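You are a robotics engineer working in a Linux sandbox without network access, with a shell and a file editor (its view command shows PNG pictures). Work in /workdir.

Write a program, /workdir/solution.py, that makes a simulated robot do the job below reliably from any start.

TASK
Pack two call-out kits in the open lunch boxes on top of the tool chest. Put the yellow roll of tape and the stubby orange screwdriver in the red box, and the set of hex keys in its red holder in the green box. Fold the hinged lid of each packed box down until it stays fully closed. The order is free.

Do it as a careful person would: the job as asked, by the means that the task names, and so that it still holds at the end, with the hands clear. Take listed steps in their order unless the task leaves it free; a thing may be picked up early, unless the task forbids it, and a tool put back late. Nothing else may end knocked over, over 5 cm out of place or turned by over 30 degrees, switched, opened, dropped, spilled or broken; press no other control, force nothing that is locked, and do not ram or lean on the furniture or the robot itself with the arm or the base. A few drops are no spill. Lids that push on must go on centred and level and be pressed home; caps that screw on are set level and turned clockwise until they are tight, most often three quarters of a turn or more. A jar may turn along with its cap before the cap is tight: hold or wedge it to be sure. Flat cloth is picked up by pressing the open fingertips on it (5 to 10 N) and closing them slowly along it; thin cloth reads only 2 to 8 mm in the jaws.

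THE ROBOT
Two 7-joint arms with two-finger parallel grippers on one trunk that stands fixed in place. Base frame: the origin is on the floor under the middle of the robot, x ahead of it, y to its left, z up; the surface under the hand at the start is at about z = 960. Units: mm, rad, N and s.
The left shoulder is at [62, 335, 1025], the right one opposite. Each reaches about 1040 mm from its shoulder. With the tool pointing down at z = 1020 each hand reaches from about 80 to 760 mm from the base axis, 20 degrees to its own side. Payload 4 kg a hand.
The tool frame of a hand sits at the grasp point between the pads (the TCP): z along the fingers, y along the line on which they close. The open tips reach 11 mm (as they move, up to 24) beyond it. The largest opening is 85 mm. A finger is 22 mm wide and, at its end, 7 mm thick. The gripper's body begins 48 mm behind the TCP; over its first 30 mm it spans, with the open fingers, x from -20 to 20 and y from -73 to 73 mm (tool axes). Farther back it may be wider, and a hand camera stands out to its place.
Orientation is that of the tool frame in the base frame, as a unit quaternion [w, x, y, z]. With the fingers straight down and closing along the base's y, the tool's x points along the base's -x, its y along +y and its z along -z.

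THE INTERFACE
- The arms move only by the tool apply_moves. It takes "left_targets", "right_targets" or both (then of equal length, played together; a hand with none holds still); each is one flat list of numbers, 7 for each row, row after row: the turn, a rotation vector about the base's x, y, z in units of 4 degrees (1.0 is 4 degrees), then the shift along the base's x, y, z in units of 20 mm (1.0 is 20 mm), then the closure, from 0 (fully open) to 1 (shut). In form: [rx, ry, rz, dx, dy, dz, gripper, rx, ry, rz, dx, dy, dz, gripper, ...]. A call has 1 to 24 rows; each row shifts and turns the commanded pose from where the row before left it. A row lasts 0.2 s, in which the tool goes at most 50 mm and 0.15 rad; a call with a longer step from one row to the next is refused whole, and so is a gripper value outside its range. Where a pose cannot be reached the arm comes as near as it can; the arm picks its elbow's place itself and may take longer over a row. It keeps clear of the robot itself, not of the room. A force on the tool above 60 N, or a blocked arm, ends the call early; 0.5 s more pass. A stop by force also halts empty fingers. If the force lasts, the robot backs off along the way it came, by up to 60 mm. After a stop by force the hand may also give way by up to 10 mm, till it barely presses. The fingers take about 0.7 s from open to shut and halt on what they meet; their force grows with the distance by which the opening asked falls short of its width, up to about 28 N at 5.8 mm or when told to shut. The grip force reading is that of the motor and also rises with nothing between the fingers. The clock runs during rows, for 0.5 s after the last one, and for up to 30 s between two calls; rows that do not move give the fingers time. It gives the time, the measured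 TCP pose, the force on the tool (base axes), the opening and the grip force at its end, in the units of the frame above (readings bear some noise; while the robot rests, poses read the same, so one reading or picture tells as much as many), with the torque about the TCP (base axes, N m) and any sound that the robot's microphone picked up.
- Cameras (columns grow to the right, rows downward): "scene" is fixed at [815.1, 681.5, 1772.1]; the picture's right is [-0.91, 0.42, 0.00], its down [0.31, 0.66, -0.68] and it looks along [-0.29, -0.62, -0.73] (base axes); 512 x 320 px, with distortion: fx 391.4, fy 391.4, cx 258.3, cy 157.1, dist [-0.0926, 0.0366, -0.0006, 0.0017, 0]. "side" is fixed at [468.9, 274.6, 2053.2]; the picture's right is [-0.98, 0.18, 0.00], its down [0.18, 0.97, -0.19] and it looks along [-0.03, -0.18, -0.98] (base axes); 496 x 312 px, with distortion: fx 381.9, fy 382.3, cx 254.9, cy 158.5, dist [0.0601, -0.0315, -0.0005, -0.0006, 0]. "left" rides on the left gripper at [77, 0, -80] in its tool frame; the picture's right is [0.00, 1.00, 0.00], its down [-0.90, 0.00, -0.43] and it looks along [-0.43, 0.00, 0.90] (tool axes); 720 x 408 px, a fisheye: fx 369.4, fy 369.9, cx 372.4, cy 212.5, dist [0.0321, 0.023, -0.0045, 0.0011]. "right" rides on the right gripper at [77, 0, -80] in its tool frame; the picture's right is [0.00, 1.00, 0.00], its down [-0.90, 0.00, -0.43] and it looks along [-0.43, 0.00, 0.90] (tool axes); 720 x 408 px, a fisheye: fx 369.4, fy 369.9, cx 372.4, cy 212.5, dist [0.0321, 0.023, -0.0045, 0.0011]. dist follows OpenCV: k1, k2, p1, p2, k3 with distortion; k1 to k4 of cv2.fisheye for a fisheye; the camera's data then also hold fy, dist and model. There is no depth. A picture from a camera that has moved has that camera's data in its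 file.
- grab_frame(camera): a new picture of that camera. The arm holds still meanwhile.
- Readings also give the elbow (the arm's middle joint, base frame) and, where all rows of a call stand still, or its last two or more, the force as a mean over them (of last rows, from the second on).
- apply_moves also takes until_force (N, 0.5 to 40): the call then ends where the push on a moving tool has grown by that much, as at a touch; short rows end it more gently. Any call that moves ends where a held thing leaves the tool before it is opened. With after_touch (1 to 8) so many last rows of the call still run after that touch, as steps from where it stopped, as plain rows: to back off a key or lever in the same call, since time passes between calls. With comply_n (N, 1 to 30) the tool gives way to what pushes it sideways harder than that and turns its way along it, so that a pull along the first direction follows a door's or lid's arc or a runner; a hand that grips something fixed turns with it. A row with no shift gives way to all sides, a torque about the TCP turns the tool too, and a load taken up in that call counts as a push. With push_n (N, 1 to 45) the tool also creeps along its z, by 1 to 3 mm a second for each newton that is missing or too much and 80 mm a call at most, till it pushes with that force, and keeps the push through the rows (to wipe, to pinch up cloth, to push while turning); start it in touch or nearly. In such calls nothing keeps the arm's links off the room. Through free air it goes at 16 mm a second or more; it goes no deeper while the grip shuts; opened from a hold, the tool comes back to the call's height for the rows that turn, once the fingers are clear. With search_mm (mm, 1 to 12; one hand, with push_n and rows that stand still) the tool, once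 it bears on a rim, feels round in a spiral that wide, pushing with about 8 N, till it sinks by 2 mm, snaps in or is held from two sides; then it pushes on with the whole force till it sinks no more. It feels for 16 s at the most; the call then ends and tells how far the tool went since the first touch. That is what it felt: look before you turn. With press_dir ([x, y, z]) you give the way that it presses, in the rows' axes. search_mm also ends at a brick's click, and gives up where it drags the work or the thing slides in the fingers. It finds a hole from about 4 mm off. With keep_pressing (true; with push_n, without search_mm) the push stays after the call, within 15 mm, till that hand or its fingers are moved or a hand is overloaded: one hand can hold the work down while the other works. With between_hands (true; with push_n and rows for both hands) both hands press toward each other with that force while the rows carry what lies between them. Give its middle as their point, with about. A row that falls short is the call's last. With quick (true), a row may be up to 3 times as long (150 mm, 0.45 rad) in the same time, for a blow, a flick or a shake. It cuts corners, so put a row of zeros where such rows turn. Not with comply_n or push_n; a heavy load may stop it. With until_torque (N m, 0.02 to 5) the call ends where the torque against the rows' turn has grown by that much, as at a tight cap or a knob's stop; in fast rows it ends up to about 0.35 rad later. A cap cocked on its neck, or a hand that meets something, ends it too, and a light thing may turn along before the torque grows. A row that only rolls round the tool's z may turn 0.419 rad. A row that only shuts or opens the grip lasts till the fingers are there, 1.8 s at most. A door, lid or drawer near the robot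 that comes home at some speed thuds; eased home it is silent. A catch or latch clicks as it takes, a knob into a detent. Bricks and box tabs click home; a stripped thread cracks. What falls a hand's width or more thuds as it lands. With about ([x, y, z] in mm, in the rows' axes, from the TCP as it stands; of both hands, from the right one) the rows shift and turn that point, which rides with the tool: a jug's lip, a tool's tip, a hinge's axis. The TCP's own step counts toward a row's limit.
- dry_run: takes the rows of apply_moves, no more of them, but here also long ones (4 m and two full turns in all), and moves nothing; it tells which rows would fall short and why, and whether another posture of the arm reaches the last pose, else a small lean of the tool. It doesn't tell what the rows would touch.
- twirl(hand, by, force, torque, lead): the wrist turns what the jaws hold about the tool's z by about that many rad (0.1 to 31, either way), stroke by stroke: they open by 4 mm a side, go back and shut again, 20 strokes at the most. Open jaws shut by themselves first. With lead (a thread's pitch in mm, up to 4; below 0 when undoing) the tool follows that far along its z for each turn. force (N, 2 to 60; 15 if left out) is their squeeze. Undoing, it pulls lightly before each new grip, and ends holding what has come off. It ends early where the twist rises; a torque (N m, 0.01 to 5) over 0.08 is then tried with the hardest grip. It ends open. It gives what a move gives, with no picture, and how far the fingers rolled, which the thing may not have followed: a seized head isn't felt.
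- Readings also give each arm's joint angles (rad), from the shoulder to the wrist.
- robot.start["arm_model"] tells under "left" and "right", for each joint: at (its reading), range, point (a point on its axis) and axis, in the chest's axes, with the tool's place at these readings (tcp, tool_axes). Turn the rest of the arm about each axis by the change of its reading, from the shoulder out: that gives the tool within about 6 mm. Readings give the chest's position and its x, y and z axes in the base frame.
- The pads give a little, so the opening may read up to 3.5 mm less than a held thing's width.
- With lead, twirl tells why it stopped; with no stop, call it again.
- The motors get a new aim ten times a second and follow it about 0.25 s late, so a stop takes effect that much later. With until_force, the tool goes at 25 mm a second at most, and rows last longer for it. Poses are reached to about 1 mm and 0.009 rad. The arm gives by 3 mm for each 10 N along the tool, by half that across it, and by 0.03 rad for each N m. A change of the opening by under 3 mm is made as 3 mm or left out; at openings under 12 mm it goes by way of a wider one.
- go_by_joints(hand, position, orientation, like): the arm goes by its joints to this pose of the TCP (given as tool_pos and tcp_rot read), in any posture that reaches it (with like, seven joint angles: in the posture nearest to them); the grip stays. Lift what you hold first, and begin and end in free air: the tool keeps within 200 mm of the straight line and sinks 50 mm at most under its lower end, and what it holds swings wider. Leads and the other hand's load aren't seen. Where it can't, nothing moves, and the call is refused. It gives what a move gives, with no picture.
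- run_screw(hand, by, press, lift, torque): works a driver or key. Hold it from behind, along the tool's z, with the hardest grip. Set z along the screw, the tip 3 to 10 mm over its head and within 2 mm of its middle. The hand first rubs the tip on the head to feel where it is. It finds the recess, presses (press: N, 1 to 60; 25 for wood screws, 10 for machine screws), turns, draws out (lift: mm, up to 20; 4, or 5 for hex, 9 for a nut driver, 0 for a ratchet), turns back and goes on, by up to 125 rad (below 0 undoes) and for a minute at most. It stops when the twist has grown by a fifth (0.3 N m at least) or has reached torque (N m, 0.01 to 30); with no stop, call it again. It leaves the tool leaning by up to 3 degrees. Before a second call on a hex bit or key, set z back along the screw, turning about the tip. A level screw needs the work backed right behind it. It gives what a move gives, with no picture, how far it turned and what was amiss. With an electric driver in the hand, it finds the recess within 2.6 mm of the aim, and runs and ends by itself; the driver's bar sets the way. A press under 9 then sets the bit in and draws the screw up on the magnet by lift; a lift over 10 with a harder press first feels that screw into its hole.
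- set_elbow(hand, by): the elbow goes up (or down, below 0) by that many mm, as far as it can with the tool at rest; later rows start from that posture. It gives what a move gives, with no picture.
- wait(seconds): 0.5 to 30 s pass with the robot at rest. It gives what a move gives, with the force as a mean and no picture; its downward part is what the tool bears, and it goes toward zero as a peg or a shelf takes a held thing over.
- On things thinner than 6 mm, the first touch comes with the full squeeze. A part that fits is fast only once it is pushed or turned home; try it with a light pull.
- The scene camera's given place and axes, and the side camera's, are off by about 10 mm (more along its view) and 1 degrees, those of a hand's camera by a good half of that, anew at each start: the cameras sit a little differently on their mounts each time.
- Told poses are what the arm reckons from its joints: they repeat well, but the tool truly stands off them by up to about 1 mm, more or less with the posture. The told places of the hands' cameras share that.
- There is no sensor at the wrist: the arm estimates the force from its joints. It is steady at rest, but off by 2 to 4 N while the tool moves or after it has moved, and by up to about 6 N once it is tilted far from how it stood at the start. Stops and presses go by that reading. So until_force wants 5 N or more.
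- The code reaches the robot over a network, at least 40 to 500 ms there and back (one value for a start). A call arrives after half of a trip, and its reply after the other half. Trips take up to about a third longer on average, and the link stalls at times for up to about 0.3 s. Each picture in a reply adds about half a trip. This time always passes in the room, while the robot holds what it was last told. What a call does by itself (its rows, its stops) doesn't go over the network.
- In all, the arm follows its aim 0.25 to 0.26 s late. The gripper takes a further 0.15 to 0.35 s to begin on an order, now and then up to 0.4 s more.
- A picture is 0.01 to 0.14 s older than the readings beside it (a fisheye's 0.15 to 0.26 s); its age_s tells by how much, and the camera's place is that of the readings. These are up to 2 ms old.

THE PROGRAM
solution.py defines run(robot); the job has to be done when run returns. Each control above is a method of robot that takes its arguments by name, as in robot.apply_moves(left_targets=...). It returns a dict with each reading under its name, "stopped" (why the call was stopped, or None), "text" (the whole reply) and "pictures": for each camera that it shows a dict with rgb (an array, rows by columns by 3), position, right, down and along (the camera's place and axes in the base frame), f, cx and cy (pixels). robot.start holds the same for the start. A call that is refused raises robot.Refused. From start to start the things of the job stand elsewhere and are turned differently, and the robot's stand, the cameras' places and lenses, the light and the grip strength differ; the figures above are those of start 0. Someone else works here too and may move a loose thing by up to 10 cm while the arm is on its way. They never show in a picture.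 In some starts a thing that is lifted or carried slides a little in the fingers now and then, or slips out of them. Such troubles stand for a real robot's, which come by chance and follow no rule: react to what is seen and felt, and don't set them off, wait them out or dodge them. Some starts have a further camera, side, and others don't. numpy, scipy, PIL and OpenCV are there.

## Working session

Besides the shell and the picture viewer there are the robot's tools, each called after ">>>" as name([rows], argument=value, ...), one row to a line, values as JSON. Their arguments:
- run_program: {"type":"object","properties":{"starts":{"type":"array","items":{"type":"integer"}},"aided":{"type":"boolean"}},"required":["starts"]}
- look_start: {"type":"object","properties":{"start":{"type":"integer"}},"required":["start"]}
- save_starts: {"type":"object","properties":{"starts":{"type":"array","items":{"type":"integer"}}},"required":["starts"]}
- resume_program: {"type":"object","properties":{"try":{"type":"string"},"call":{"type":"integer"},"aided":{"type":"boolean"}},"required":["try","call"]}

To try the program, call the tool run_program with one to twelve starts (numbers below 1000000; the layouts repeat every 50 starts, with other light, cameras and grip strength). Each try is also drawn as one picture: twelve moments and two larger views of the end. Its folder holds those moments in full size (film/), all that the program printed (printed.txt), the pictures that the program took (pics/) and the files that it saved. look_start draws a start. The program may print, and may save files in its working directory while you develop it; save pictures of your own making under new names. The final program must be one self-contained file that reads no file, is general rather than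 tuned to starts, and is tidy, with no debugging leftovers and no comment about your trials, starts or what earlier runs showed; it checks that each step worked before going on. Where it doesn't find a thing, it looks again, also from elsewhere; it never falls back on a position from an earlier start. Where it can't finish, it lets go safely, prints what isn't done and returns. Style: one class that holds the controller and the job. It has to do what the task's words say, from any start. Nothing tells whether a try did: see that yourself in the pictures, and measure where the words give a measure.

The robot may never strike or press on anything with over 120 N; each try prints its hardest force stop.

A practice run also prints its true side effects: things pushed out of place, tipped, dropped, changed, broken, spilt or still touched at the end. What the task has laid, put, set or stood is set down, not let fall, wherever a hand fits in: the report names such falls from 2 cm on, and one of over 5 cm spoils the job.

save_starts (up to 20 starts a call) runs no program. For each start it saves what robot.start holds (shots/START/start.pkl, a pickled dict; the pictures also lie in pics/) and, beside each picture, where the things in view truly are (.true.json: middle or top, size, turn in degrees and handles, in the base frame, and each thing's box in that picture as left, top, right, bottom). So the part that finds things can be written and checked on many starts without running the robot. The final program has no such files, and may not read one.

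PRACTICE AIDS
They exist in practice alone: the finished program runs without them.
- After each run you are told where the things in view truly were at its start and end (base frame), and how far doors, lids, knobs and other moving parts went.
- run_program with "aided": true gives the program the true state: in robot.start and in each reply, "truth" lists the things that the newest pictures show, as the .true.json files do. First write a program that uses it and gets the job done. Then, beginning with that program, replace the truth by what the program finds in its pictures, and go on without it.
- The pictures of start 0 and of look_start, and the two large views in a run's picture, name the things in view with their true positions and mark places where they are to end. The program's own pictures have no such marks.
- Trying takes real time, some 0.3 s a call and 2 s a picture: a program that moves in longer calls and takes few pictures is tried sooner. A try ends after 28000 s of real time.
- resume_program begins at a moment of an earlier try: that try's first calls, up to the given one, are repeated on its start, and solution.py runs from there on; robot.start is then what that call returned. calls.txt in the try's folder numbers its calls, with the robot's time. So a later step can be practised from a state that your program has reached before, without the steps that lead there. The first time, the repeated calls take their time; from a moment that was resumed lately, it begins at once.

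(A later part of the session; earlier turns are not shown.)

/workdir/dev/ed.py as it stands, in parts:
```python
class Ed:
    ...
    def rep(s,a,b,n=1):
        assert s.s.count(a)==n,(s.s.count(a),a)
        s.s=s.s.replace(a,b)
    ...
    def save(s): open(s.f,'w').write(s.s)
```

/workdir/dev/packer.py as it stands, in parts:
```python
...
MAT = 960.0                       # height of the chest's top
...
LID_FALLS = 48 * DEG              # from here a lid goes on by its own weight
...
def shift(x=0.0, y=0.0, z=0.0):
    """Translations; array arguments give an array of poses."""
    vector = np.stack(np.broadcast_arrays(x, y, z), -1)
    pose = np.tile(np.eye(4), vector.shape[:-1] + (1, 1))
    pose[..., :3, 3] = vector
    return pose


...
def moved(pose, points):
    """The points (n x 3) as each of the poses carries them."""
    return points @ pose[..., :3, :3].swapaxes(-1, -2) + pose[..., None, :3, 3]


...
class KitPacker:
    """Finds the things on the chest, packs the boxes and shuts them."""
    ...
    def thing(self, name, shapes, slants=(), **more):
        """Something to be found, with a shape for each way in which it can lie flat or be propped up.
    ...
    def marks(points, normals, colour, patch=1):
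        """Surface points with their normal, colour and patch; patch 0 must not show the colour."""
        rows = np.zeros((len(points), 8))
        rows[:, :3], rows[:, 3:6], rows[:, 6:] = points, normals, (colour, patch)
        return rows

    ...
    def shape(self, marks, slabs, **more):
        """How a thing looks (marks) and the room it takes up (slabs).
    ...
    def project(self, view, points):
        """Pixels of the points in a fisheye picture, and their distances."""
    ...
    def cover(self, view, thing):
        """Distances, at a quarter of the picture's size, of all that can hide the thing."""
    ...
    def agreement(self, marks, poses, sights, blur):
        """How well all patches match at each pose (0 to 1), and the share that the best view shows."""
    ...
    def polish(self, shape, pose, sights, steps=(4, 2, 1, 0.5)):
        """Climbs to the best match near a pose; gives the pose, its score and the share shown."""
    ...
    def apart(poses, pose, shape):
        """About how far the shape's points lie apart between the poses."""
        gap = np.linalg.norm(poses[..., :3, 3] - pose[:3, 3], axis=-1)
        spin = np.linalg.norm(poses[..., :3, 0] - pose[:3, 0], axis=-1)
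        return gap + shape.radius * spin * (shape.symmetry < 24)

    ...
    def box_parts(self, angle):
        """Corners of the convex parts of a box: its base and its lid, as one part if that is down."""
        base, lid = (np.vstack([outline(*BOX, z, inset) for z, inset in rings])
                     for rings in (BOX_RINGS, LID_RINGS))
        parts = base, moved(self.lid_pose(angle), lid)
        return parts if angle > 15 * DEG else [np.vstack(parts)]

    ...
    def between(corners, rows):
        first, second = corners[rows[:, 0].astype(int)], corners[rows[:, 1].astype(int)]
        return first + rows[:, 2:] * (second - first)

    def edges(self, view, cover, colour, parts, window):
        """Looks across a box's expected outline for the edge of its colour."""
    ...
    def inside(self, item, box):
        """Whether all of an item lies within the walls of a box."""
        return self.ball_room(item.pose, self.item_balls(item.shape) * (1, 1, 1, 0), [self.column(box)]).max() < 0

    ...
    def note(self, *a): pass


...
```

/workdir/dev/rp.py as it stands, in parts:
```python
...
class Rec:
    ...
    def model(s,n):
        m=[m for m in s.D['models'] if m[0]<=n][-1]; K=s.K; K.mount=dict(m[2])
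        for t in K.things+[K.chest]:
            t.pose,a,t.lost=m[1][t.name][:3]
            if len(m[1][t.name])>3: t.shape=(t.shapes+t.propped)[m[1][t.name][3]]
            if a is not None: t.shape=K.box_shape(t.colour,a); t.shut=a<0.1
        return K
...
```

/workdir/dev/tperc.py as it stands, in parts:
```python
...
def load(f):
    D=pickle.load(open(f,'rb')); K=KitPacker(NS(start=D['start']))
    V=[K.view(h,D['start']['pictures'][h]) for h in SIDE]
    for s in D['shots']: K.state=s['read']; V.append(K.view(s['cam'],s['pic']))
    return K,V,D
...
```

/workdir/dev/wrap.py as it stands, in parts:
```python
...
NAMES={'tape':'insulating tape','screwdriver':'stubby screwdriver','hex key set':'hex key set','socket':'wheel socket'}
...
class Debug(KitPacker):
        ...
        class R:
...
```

View /workdir/runs/028_start35/film.png

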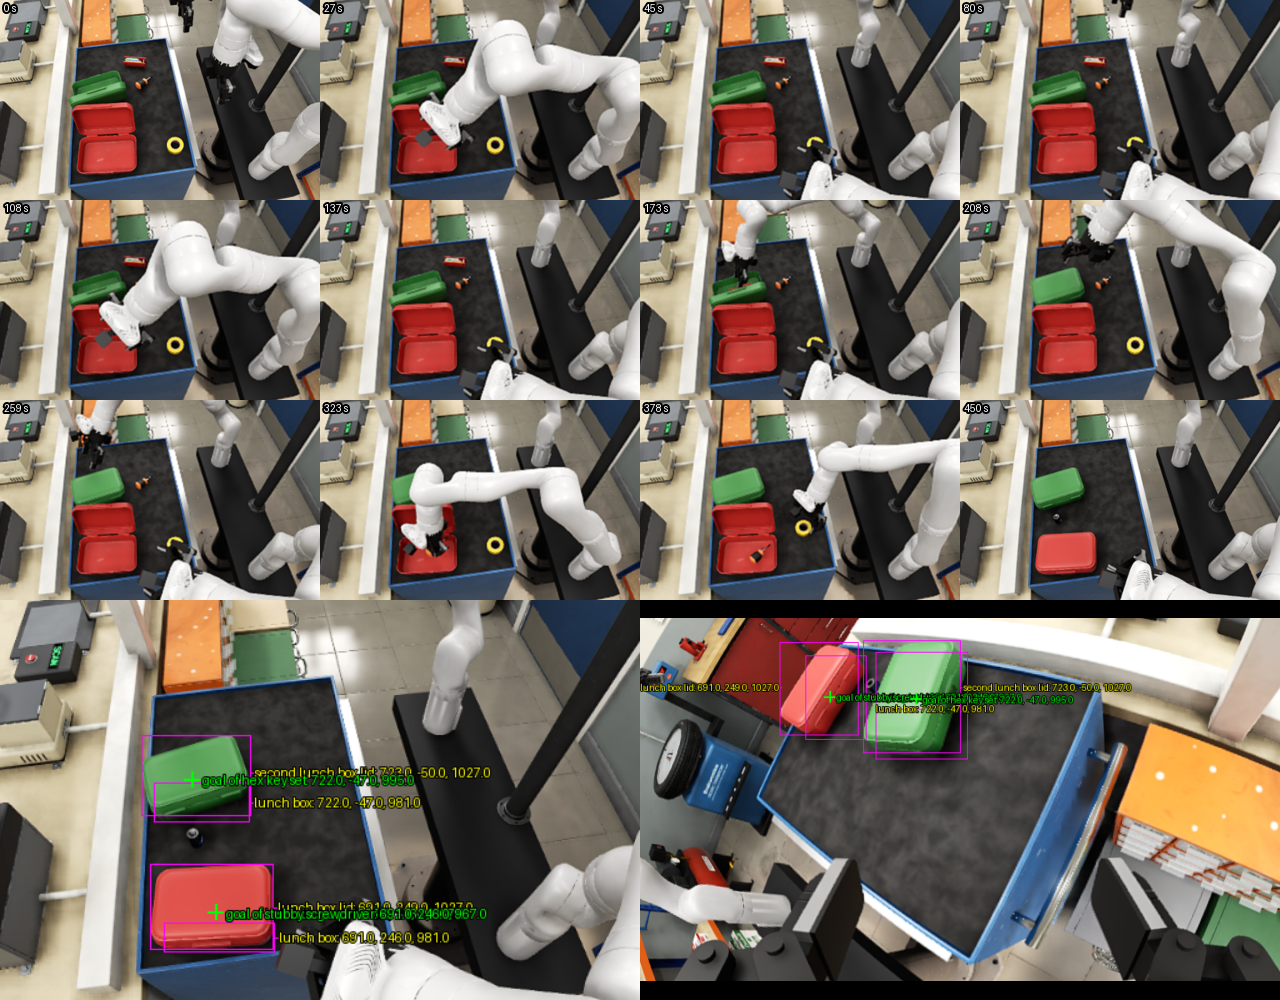

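```bash
cd /workdir/runs/028_start35; python3 -c "
import cv2,glob,numpy as np
n=['216_left','220_left','224_left','231_left','235_left','239_left']
im=[cv2.imread('pics/%s.png'%x) for x in n]
cv2.imwrite('/tmp/a.png',cv2.resize(np.vstack([np.hstack(im[i:i+2]) for i in (0,2,4)]),None,fx=.7,fy=.7,interpolation=cv2.INTER_AREA))
"
```

```text
(no output)
```

View /tmp/a.png

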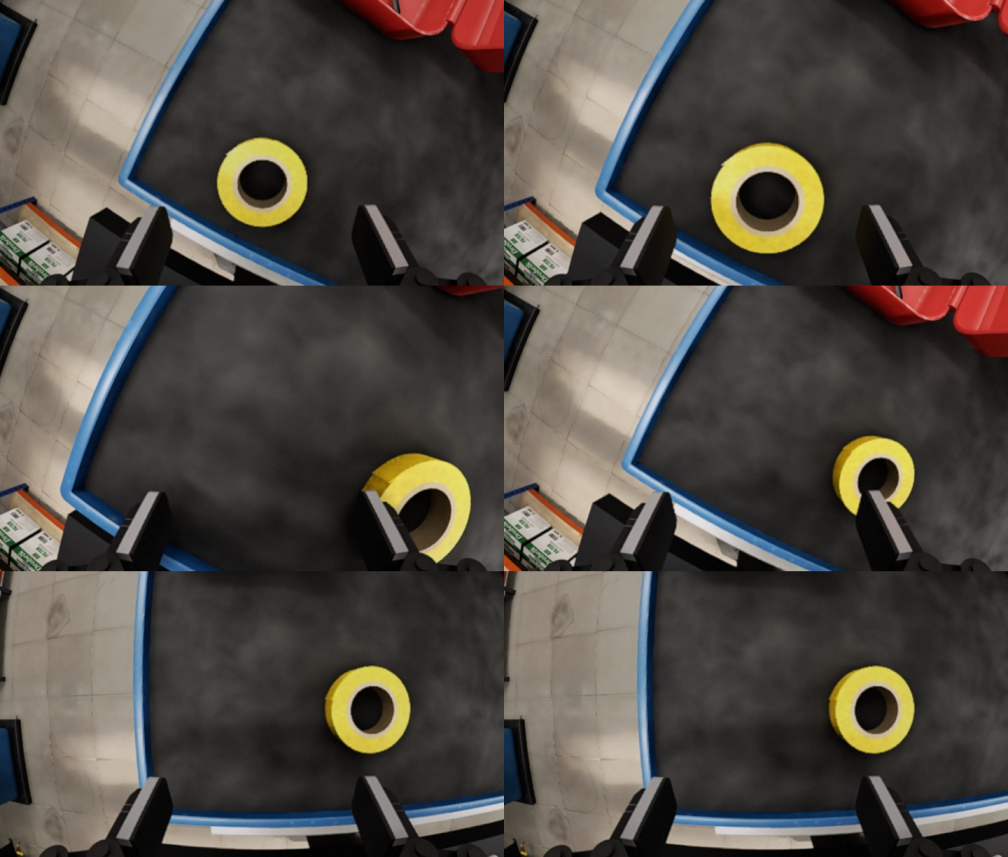

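```bash
cd /workdir/dev; cat ../runs/028_start35/pics/224_left.json; echo; cat rp.py; cat wrap.py; cat ed.py; cat build.py
```

```text
{"position": [475.3, 262.0, 1085.9], "right": [0.5022, -0.8647, 0.0059], "down": [-0.8605, -0.4991, 0.1018], "along": [-0.0851, -0.0562, -0.9948], "f": 369.4, "cx": 372.4, "cy": 212.5, "fy": 369.9, "dist": [0.0321, 0.023, -0.0045, 0.0011], "model": "fisheye", "age_s": 0.167}
import sys,glob,pickle,time,numpy as np,cv2
from types import SimpleNamespace as NS
from packer import *
from wrap import fmt,NAMES,desc
from dbg import draw,sheet
np.set_printoptions(precision=1,suppress=True,linewidth=200)
class Rec:
    def __init__(s,run):
        s.D=pickle.load(open(glob.glob(f'/workdir/runs/{run}*/rec.pkl')[0],'rb')); s.K=KitPacker(NS(start=s.D['start']))
        s.K.note=lambda *a:print('     ',*[desc(x) if hasattr(x,'slant') else fmt(x) for x in a]) if a[0]!='observed' else 0
        s.pics={n:(cam,dict(pic,rgb=cv2.imdecode(png,1)),state,truth) for n,cam,pic,png,state,truth in s.D['store']}
    def view(s,n):
        cam,pic,state,truth=s.pics[n]; s.K.state=state; v=s.K.view(cam,pic); v.truth=truth; v.n=n; return v
    def model(s,n):
        m=[m for m in s.D['models'] if m[0]<=n][-1]; K=s.K; K.mount=dict(m[2])
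        for t in K.things+[K.chest]:
            t.pose,a,t.lost=m[1][t.name][:3]
            if len(m[1][t.name])>3: t.shape=(t.shapes+t.propped)[m[1][t.name][3]]
            if a is not None: t.shape=K.box_shape(t.colour,a); t.shut=a<0.1
        return K
if __name__=='__main__':
    R=Rec(sys.argv[1]); ns=list(map(int,sys.argv[2:])); print(list(R.pics))
    ims=[]
    for n in ns:
        K=R.model(min([m[0] for m in R.D['models'] if m[0]>=n] or [9999])); im=draw(K,R.view(n)); cv2.putText(im,str(n),(5,20),0,0.7,(0,255,255),2); ims.append(im)
    cv2.imwrite('/tmp/a.png',sheet(ims,2,1.0) if len(ims)<=6 else sheet(ims,3,0.75))
import sys,pickle,time,traceback,numpy as np,cv2
import packer
from packer import *
np.set_printoptions(precision=1,suppress=True,linewidth=200)
NAMES={'tape':'insulating tape','screwdriver':'stubby screwdriver','hex key set':'hex key set','socket':'wheel socket'}
def fmt(a):
    if isinstance(a,(float,np.floating)): return f'{a:.2f}'
    if isinstance(a,tuple): return '('+' '.join(map(fmt,a))+')'
    return str(a)
STAGE=False
def desc(sh): return f"h{getattr(sh,'height',0)}/{sh.flat.least} slant {np.degrees(np.arctan2(sh.slant[0,2],sh.slant[2,2])):.0f}"
class Spy:
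    def __init__(s,r,K): s.r=r; s.K=K; s.start=r.start; s.Refused=r.Refused; s.n=0; s.pics=0
    def __getattr__(s,name):
        f=getattr(s.r,name)
        def g(**k):
            s.n+=1
            o=f(**k)
            if name=='grab_frame':
                s.pics+=1
                for t in o.get('truth') or []: s.K.truth[t['name']+('' if t['name']!='lunch box' else '')]=t
                s.K.newtruth+=o.get('truth') or []
                s.K.store.append((s.n,k['camera'],{a:b for a,b in o['pictures'][k['camera']].items() if a!='rgb'},cv2.imencode('.png',o['pictures'][k['camera']]['rgb'])[1],{a:b for a,b in s.K.state.items() if a not in('pictures','arm_model')},o.get('truth')))
            else:
                extra=[l for l in o['text'].split('\n') if 'heard' in l or 'reach' in l or 'slip' in l or 'left the' in l]
                if o['stopped'] or extra: s.K.log('   !!',name,'stopped:',str(o['stopped'])[:90],[e[:150] for e in extra if 'stopped in' not in e])
            return o
        return g
class Debug(KitPacker):
    def __init__(s,robot):
        s.truth={}; s.newtruth=[]; s.store=[]; s.f=open('log.txt','w'); s.t0=time.time(); s.models=[]; s.staged=set(); s.told=None
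        super().__init__(Spy(robot,s))
    def log(s,*a):
        print(f'{s.robot.n:3d} {s.state["t"]:5.0f}s',*map(fmt,a),file=s.f,flush=True)
    def err(s,t):
        if t.pose is None: return 'LOST'
        T=[x for x in s.newtruth if x['name']==NAMES.get(t.name,'lunch box')]
        if not T: return '-'
        T=min(T[::-1],key=lambda x:np.linalg.norm(t.pose[:2,3]-x['centre'][:2]))
        yaw=np.degrees(np.arctan2(t.pose[1,0],t.pose[0,0]))
        return np.r_[t.pose[:2,3]-T['centre'][:2],((yaw-T['yaw']+180)%360-180)*(t.shape.symmetry<24)]
    def note(s,*a):
        if a[0]=='moved':
            h,goal=a[1:]; T=s.tool(h); q=np.array(s.state[h+'_joint angles']); dq=q-s.posture(h,T[None])[0][0]
            s.log('     mv',h,T[:3,3],'off',T[:3,3]-goal[:3,3],'F',np.array(s.state[h+'_contact_force']),'gap',s.gap(h),'q',np.round(q,1),'dq',np.abs(dq[4:]).max()); return
        if a[0]=='observed':
            s.models.append((s.robot.n,{t.name:(t.pose,getattr(t.shape,'angle',None),t.lost,[x is t.shape for x in t.shapes+t.propped].index(True) if not hasattr(t,'colour') else 0) for t in s.things+[s.chest]},dict(s.mount)))
            if s.held:
                T=[x for x in s.newtruth if x['name']==NAMES[s.held.item.name]]
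                if T: s.log('   held',np.array(T[0]['centre'])-(s.held.item.pose@[0,0,s.held.item.shape.height/2,1])[:3],{k:v for k,v in T[0].items() if k in('yaw','tilt','size')})
            if s.told:
                T=[x for x in s.newtruth if x['name']==NAMES[s.told.name]]
                if T: s.log('LANDED',s.told.name,np.array(T[-1]['centre']),'yaw',T[-1]['yaw'],'tilt',T[-1].get('tilt'),'local',(np.linalg.inv(s.told.box.pose)@np.r_[T[-1]['centre'],1])[:3]); s.told=None
            if s.newtruth: s.log('   err',*[f'{t.name[:5]}{s.err(t)}' for t in s.things])
            s.newtruth=[]; return
        if a[0]=='search' and len(a)>5: a=a[:-1]+(desc(a[-1]),)
        s.log('  ' if a[0] in('track','search','route') else '',*a)
    def survey(s,*a,**k):
        s.newtruth=[]; super().survey(*a,**k); s.note('observed')
    def check_load(s):
        if s.held: s.log('   load at',s.held.item.pose[:3,3],'gap',s.gap(s.held.hand))
        super().check_load()
    def put(s):
        h=s.held
        if STAGE and h.item.name not in s.staged and h.half is not None:
            s.staged.add(h.item.name); item=h.item; rng=np.random.default_rng(int(time.time()*1000)%2**31)
            place=s.best_place(h.hand,item,h.grip,s.spots(h.hand,item,h.half))
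            path=s.route(h.hand,s.tool(h.hand),shift(*place.way)@place.pose@h.grip,s.gap(h.hand))
            fine=np.vstack([line(a,b,3) for a,b in zip(path,path[1:])])
            at=(fine@np.linalg.inv(h.grip))[:,:3,3]*(1,1,0)+(0,0,MAT+20)
            d=s.distance(at,[(item.box.pose,s.slab(shift(z=-200),*BOX,400))])
            want=rng.uniform(-22,22); k=int(np.argmax(d<want))
            keep=[p for p in path if np.argmin(offset(fine,p))<k]+[fine[k]]
            s.follow(h.hand,keep); s.log('STAGE drop',item.name,want,item.pose[:3,3])
            s.held=None; s.set_jaws(h.hand,min(85,item.shape.width+24))
            item.pose,item.lost,item.dropped=None,True,True; s.told=item
            raise RuntimeError('staged drop of '+item.name)
        super().put()
    def step(s):
        try: return super().step()
        except Exception as e: s.log('SETBACK',repr(e)); raise
def run(robot):
    if 'arm_model' not in robot.start or robot.start['t']>1:
        st=robot.wait(seconds=0.5)
        for h in SIDE:
            dz=1250-st[h+'_tool_pos'][2]
            if dz>20: st=robot.apply_moves(**{h+'_targets':[0,0,0,0,0,dz/200,0]*10})
            else: st=robot.apply_moves(**{h+'_targets':[0,0,0,0,0,0,0]*4})
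        st=robot.wait(seconds=0.5); st['arm_model']=pickle.load(open('/workdir/shots/0/start.pkl','rb'))['arm_model']
        st['pictures']={h:robot.grab_frame(camera=h)['pictures'][h] for h in SIDE}
        class R:
            start=st
            def __getattr__(s,n,r=robot): return getattr(r,n)
        robot=R()
    K=Debug(robot)
    try: K.run()
    except Exception: K.log(traceback.format_exc()); print(traceback.format_exc()[-600:])
    K.log('END shut',[b.shut for b in K.boxes],'pics',K.robot.pics,'real',time.time()-K.t0)
    print('shut',[b.shut for b in K.boxes],'t',K.state['t'])
    pickle.dump({'start':{k:v for k,v in robot.start.items()},'store':K.store,'models':K.models},open('rec.pkl','wb'))
class Ed:
    def __init__(s,f='/workdir/dev/packer.py'): s.f=f; s.s=open(f).read()
    def rep(s,a,b,n=1):
        assert s.s.count(a)==n,(s.s.count(a),a)
        s.s=s.s.replace(a,b)
    def block(s,first,nxt,new):
        i=s.s.index(first); j=s.s.index(nxt,i) if nxt else len(s.s)
        s.s=s.s[:i]+new+s.s[j:]
    def save(s): open(s.f,'w').write(s.s)
import ast,sys
if sys.argv[1] in('dev','stage'):
    import shutil,time,os
    d=f'/workdir/dev/snap/{int(time.time())}'; os.makedirs(d); [shutil.copy(f'/workdir/dev/{f}',d) for f in('packer.py','wrap.py')]
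    open('/workdir/solution.py','w').write(f"import sys; sys.path.insert(0,'{d}')\nimport wrap; wrap.STAGE={sys.argv[1]=='stage'}\nfrom wrap import run\n"); sys.exit()
s=open('/workdir/dev/packer.py').read(); L=s.split('\n'); drop=set()
for n in ast.walk(ast.parse(s)):
    if isinstance(n,ast.Expr) and isinstance(n.value,ast.Call) and getattr(n.value.func,'attr','')=='note': drop|=set(range(n.lineno-1,n.end_lineno))
    if isinstance(n,ast.FunctionDef) and n.name=='note': drop|=set(range(n.lineno-2,n.end_lineno))
out='\n'.join(l for i,l in enumerate(L) if i not in drop); compile(out,'s','exec'); assert 'note' not in out
open('/workdir/solution.py','w').write(out); print(len(out.split('\n')),'lines; longest',max(map(len,out.split('\n'))))
```

```bash
cd /workdir/dev; cat > t35.py <<'E'
import json,pickle,cv2,numpy as np
from types import SimpleNamespace as NS
from packer import *
from wrap import fmt
np.set_printoptions(precision=2,suppress=True,linewidth=200)
st=pickle.load(open('/workdir/shots/0/start.pkl','rb'))
K=KitPacker(NS(start=st)); K.note=lambda *a:print('   ',*map(fmt,a[:6]))
def view(n):
    p=json.load(open(f'../runs/028_start35/pics/{n}_left.json')); p['rgb']=cv2.imread(f'../runs/028_start35/pics/{n}_left.png')[:,:,::-1].copy()
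    cam=np.eye(4); cam[:3]=np.c_[p['right'],p['down'],p['along'],p['position']]
    m=np.eye(4); m[:3]=np.c_[[0,1,0],[-.9026,0,-.4305],[-.4305,0,.9026],[77,0,-80]]
    T=cam@np.linalg.inv(m); x,y,z,w=Rotation.from_matrix(T[:3,:3]).as_quat()
    K.state=dict(st,left_tool_pos=T[:3,3],left_tcp_rot=[w,x,y,z],left_elbow=T[:3,3]+(-200,0,450),right_tool_pos=[530,-420,1310])
    return K.view('left',p)
tape=K.items[0]
for n in (216,220,224,231,235,239):
    v=view(n); s=[(v,K.cover(v,tape))]; P=shift(441,240,MAT)
    a=K.agreement(tape.shape.marks[:150],P[None],s,'fine'); q=K.polish(tape.shape,P,s)
    print(n,'at old',np.ravel(a),'polished',q[0][:2,3],np.array(q[1:]))
E
OMP_NUM_THREADS=1 python3 t35.py; grep -n "def track_small" -A24 packer.py
```

```text
216 at old [0.95 1.  ] polished [439. 238.] [1. 1.]
220 at old [0.94 1.  ] polished [438.5 238. ] [1. 1.]
224 at old [0.15 1.  ] polished [420.5 218. ] [0.15 0.68]
231 at old [0.16 1.  ] polished [453.5 206.5] [0.49 1.  ]
235 at old [0.16 1.  ] polished [448. 203.] [0.49 1.  ]
239 at old [0.16 1.  ] polished [447.  202.5] [0.49 1.  ]
507:    def track_small(self, thing, views, measure):
508-        """Checks an item or the socket where it was last seen, and searches if it is gone.
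509-
510-        Small changes of its pose are taken over only on request, as a chance view may be a poor one.
511-        """
512-        if not thing.lost:
513-            sights = [(view, self.cover(view, thing)) for view in views]
514-            pose, score, shown = self.polish(thing.shape, thing.pose, sights)
515-            self.note("track", thing.name, score, shown, pose[:3, 3], measure)
516-            if shown < 0.6:
517-                return
518-            plainly_moved = shown > 0.8 and self.apart(pose, thing.pose, thing.shape) > 15
519-            if score > thing.shape.least and (measure or plainly_moved):
520-                thing.pose = pose
521-            if score > thing.shape.least / (1 if measure else 2):
522-                return
523-        thing.lost = True
524-        if len(views) > 2 or not thing.dropped:
525-            self.find_small(thing, views)
526-
527-    # ------------------------------------------------------------------ box outlines
528-
529-    def box_parts(self, angle):
530-        """Corners of the convex parts of a box: its base and its lid, as one part if that is down."""
531-        base, lid = (np.vstack([outline(*BOX, z, inset) for z, inset in rings])
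```

```bash
cd /workdir/dev; cat > trk.py <<'E'
import sys,glob,os,numpy as np,collections
from rp import *
rng=np.random.default_rng(1); C=collections.Counter()
def judge(K,t,pose0,sights):
    inv=K.agreement(t.shape.marks[:150],pose0[None],sights,'fine')[1][0]
    pose,score,shown=K.polish(t.shape,pose0,sights); L=t.shape.least
    st=K.apart(pose,pose0,t.shape)>15
    old='keep' if shown<0.6 else 'take' if score>L and shown>0.8 and st else 'keep' if score>L/2 else 'lost'
    new='take' if score>L and shown>0.8 and st else 'keep' if inv<0.6 or score>L/(1 if st else 2) else 'lost'
    return old,new,np.array([inv,shown,score,K.apart(pose,pose0,t.shape)])
for d in sorted(sum([glob.glob(f'/workdir/runs/{r}_*') for r in sys.argv[2:]],[]))[int(sys.argv[1])::2]:
    run=os.path.basename(d); R=Rec(run); ns=sorted(set(m[0] for m in R.D['models'])); prev=0
    for n in ns:
        pics=[k for k in R.pics if prev<k<=n]; prev=n
        if len(pics)!=2: continue
        K=R.model(n); views=[R.view(k) for k in pics]
        for t in K.items+[K.socket]:
            if t.lost or t.pose is None or t.pose[2,3]>MAT+8: continue
            if t is not K.socket and t.box.shape.angle<LID_FALLS and K.inside(t,t.box): continue
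            sights=[(v,K.cover(v,t)) for v in views]
            T=[x for v in views for x in v.truth or [] if x['name']==NAMES[t.name]]
            err=np.linalg.norm(t.pose[:2,3]-T[0]['centre'][:2]) if T else -1
            o,nw,info=judge(K,t,t.pose,sights); C['true place',o,nw]+=1
            if o!=nw: print(run,n,t.name,o,nw,np.round(info,2).tolist(),'err',round(err),flush=True)
            if t is not K.socket and t.pose[2,3]<MAT+1:
                a=rng.uniform(0,6.28); r=rng.uniform(45,95)
                o,nw,info=judge(K,t,shift(r*np.cos(a),r*np.sin(a))@t.pose,sights)
                if info[0]>0.6: C['moved, place in view',o,nw]+=1
for k in sorted(C): print(k,C[k])
E
export OMP_NUM_THREADS=1; (python3 trk.py 0 024 025 026 > /tmp/t0.txt 2>&1 &) ; timeout 560 python3 trk.py 1 024 025 026 > /tmp/t1.txt 2>&1; sleep 15; cat /tmp/t0.txt /tmp/t1.txt
```

```text
024_start307 121 hex key set keep lost [0.99, 0.9, 0.25, 31.78] err 2
025_start406 82 socket keep lost [0.79, 0.39, 0.22, 27.1] err 1
('moved, place in view', 'keep', 'keep') 27
('moved, place in view', 'keep', 'lost') 107
('moved, place in view', 'lost', 'lost') 100
('moved, place in view', 'take', 'take') 7
('true place', 'keep', 'keep') 947
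('true place', 'keep', 'lost') 2
025_start357 61 hex key set keep lost [1.0, 1.0, 0.3, 23.12] err 1
('moved, place in view', 'keep', 'keep') 22
('moved, place in view', 'keep', 'lost') 111
('moved, place in view', 'lost', 'lost') 82
('moved, place in view', 'take', 'take') 14
('true place', 'keep', 'keep') 865
('true place', 'keep', 'lost') 1
```

```bash
cd /workdir/dev; cp packer.py packer_v5.py; python3 - <<'E'
from ed import Ed
e=Ed()
e.rep('''            pose, score, shown = self.polish(thing.shape, thing.pose, sights)
            self.note("track", thing.name, score, shown, pose[:3, 3], measure)
            if shown < 0.6:
                return
            plainly_moved = shown > 0.8 and self.apart(pose, thing.pose, thing.shape) > 15
            if score > thing.shape.least and (measure or plainly_moved):
                thing.pose = pose
            if score > thing.shape.least / (1 if measure else 2):
                return
''','''            place_shown = self.agreement(thing.shape.marks, thing.pose[None], sights, "fine")[1][0]
            pose, score, shown = self.polish(thing.shape, thing.pose, sights)
            self.note("track", thing.name, score, shown, pose[:3, 3], measure, place_shown)
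            anew = measure or self.apart(pose, thing.pose, thing.shape) > 15
            if anew and score > thing.shape.least and shown > (0.6 if measure else 0.8):
                thing.pose = pose
            if place_shown < 0.6 or score > thing.shape.least / (1 if anew else 2):
                return
''')
e.save()
E
python3 summ.py 026 | cut -c1-220 | head -60; grep -n -B14 -A12 "not as it was" ../runs/026_start426/log.txt | cut -c1-200
```

```text
026_start414 first [0.91, 0.92, 0.86, 0.89, 0.91, 0.92] srch 7 cost [1.2, 1.1, 3.0, 1.5] fold [2.62, 0.82] held [1.4, 0.5, 0.7] [1.0, 1.0, 1.0] touch ['3.20', '1.24', '0.40'] press ['1.88T', '2.18T'] room 24.03  shut [Tr
       110   201s    !! apply_moves stopped: stopped in row 8 (right hand): the held thing left the tool; the commanded pose is now the []
       110   203s    load at [ 438.5  -39.7 1023.6] gap 0.00
       111   204s SETBACK RuntimeError('the hex key set slipped out of the fingers')
026_start423 first [0.96, 0.96, 0.98, 0.89, 0.87, 0.9] srch 6 cost [2.1, 2.6, 3.6] fold [0.88, 1.23] held [3.7, 0.5, 1.9] [1.0, 0.0, 12.0] touch ['1.51', '0.62', '5.97'] press ['1.38T', '0.73T'] room 9.91  shut [True, Tr
026_start426 first [0.86, 0.97, 0.96, 0.91, 0.84, 0.72] srch 7 cost [0.7, 1.6, 1.9, 4.5] fold [1.4, 1.33, 1.54] held [0.7, 1.0, 0.5] [1.0, 1.0, 17.0] touch ['0.51', '1.60', '1.48'] press ['1.48T', '2.48T'] room 24.18  sh
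        54   113s SETBACK RuntimeError('the green box is not as it was')
       113   215s SETBACK RuntimeError('the screwdriver is not where it was')
026_start430 first [0.91, 0.97, 0.92, 0.91, 0.88, 0.79] srch 8 cost [1.5, 3.0, 3.1] fold [1.45, 1.11] held [0.4, 1.6, 0.7] [0.0, 9.0, 2.0] touch ['1.74', '1.47', '1.05'] press ['2.63T', '1.53T'] room 21.87  shut [True, T
026_start457 first [0.96, 0.94, 0.98, 0.86, 0.63, 0.92] srch 12 cost [0.8, 5.0, 3.2, 3.4] fold [0.95, 0.89] held [2.0, 0.6, 1.5] [0.0, 0.0, 3.0] touch ['1.00', '1.39', '1.44'] press ['0.72T', '1.63T'] room 11.65  shut [T
       121   255s  pushing hex key set left 9.16 [108.2 -51.9   0. ] [  40.2  -19.5 -105.7]
       140   307s SETBACK RuntimeError('the hex key set is not where it was')
026_start468 first [0.93, 0.96, 0.84, 0.86, 0.93, 0.92] srch 6 cost [0.8, 1.0, 1.9] fold [1.03, 2.56] held [0.5, 1.1, 1.5] [0.0, 1.0, 0.0] touch ['0.44', '0.11', '1.30'] press ['1.13T', '2.23T'] room 21.58  shut [True, T
77- 49   103s    track hex key set 0.96 1.00 [710.5 -95.5 963. ] True
78- 49   103s    track socket 0.32 0.34 [773.   51.7 960. ] False
79- 49   103s    err red b[-0.  -0.4 -0.2] green[ 0.4 -1.5  0.3] tape[ 0.1 -0.6  0. ] screw[-0.4  1.1  1.1] hex k[ 0.5 -1.5  0.3] socke[-0.   0.7  0. ]
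80- 49   103s  folding green box right 1.40 [ 27.  -33.1 -19.9]
81- 50   107s      mv right [ 704.3  -94.7 1061.4] off [-0.1  0.   0.1] F [-1.3  3.1  2.3] gap 0.00 q [ 0.4  0.7  0.1  0.9  0.   1.3 -0.3] dq 0.08
82- 50   107s    route right 4 23 27.29 59
83- 51   112s      mv right [ 606.    77.2 1176.3] off [ 0.5 -0.1  0. ] F [-1.2  2.1  3.1] gap 0.00 q [1.  0.7 0.1 0.7 0.6 1.5 0.1] dq 0.11
84- 54   113s    track red box 144 [112  32] [112  32] [0 0] [714.3 269.3 960. ] 104.91
85- 54   113s    track green box 73 [55 37] [53 37] [0 0] [715.5 -98.3 960. ] 105.81
86- 54   113s    track tape 0.95 1.00 [539.1 336.4 960. ] False
87- 54   113s    track screwdriver 0.94 1.00 [692.6  90.9 960. ] False
88- 54   113s    track hex key set 0.22 0.00 [715.6 -99.3 963. ] False
89- 54   113s    track socket 0.80 1.00 [776.   50.7 960. ] False
90- 54   113s    err red b[-0.  -0.4 -0.2] green[ 5.5 -5.3  2.9] tape[ 0.1 -0.6  0. ] screw[-0.4  1.1  1.1] hex k[ 5.6 -5.3  2.9] socke[-0.   0.7  0. ]
91: 54   113s SETBACK RuntimeError('the green box is not as it was')
92- 57   115s    track red box 144 [112  32] [112  32] [0 0] [714.3 269.3 960. ] 104.90
93- 57   115s    track green box 88 [54 37] [54 37] [0 0] [716.9 -99.6 960. ] 106.16
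94- 57   115s    track tape 0.95 1.00 [540.1 336.9 960. ] False
95- 57   115s    track screwdriver 0.94 1.00 [692.6  90.9 960. ] False
96- 57   115s    track hex key set 0.22 0.00 [715.6 -99.3 963. ] False
97- 57   115s    track socket 0.80 1.00 [776.   50.7 960. ] False
98- 57   115s    err red b[-0.  -0.4 -0.2] green[ 5.5 -5.3  2.9] tape[ 0.1 -0.6  0. ] screw[-0.4  1.1  1.1] hex k[ 5.6 -5.3  2.9] socke[-0.   0.7  0. ]
99- 57   115s  folding green box right 1.33 [ 28.8 -35.1 -27.1]
100- 57   115s    route right 1 3 41.37 3
101- 58   118s      mv right [ 626.    75.5 1170.3] off [ 0.1 -0.2 -0.4] F [-2.6  2.8  2.2] gap 0.00 q [1.  0.7 0.1 0.7 0.6 1.4 0.2] dq 0.11
102- 61   119s    track red box 138 [112  26] [112  26] [0 0] [714.1 269.2 960. ] 105.01
103- 61   119s    track green box 91 [51 42] [51 42] [0 0] [716.9 -99.2 960. ] 106.11
```

```bash
cd /workdir/dev; cat > t426.py <<'E'
from rp import *
R=Rec('026_start426'); K=R.model(49); b=K.boxes[1]; ims=[]
for n in (53,54):
    v=R.view(n); im=cv2.resize(v.picture['rgb'][:,:,::-1],None,fx=2,fy=2).copy()
    parts=[moved(b.pose,p) for p in K.box_parts(b.shape.angle)]
    e=K.edges(v,K.cover(v,b),b.colour,parts,10); px=K.project(v,K.between(np.vstack(parts),e.rows))[0]
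    for p,q in zip(px,e.pixels): cv2.circle(im,tuple(int(x*2) for x in p),2,(255,255,255),-1); cv2.circle(im,tuple(int(x*2) for x in q),2,(255,0,255),-1)
    ims.append(im)
cv2.imwrite('/tmp/a.png',cv2.resize(np.vstack(ims),None,fx=.75,fy=.75,interpolation=cv2.INTER_AREA))
E
OMP_NUM_THREADS=1 python3 t426.py
```

```text
(no output)
```

View /tmp/a.png

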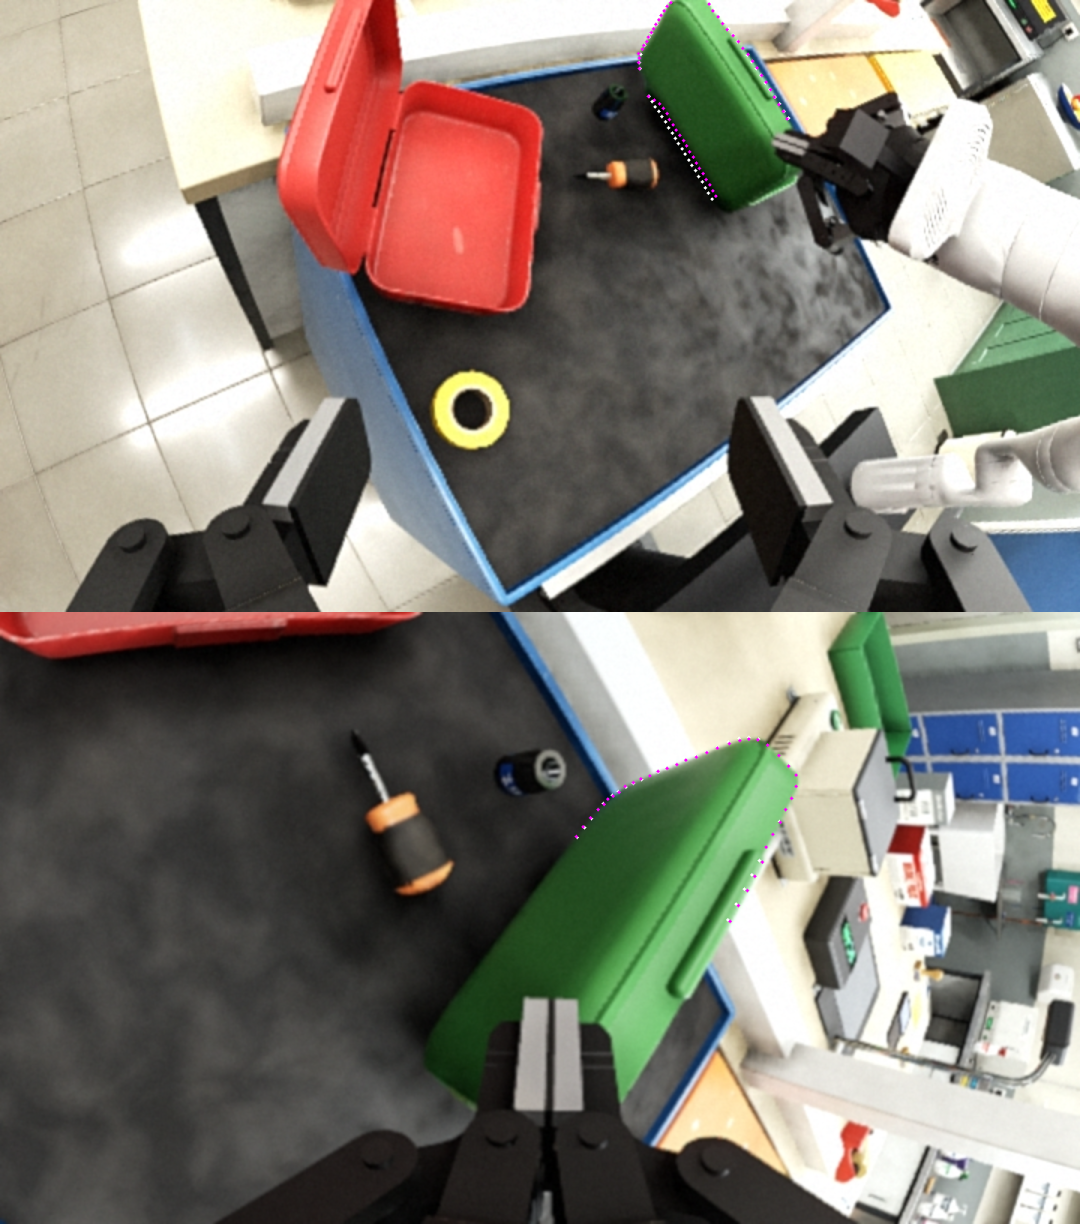

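```bash
cd /workdir/dev; python3 build.py dev
```

```text
(no output)
```

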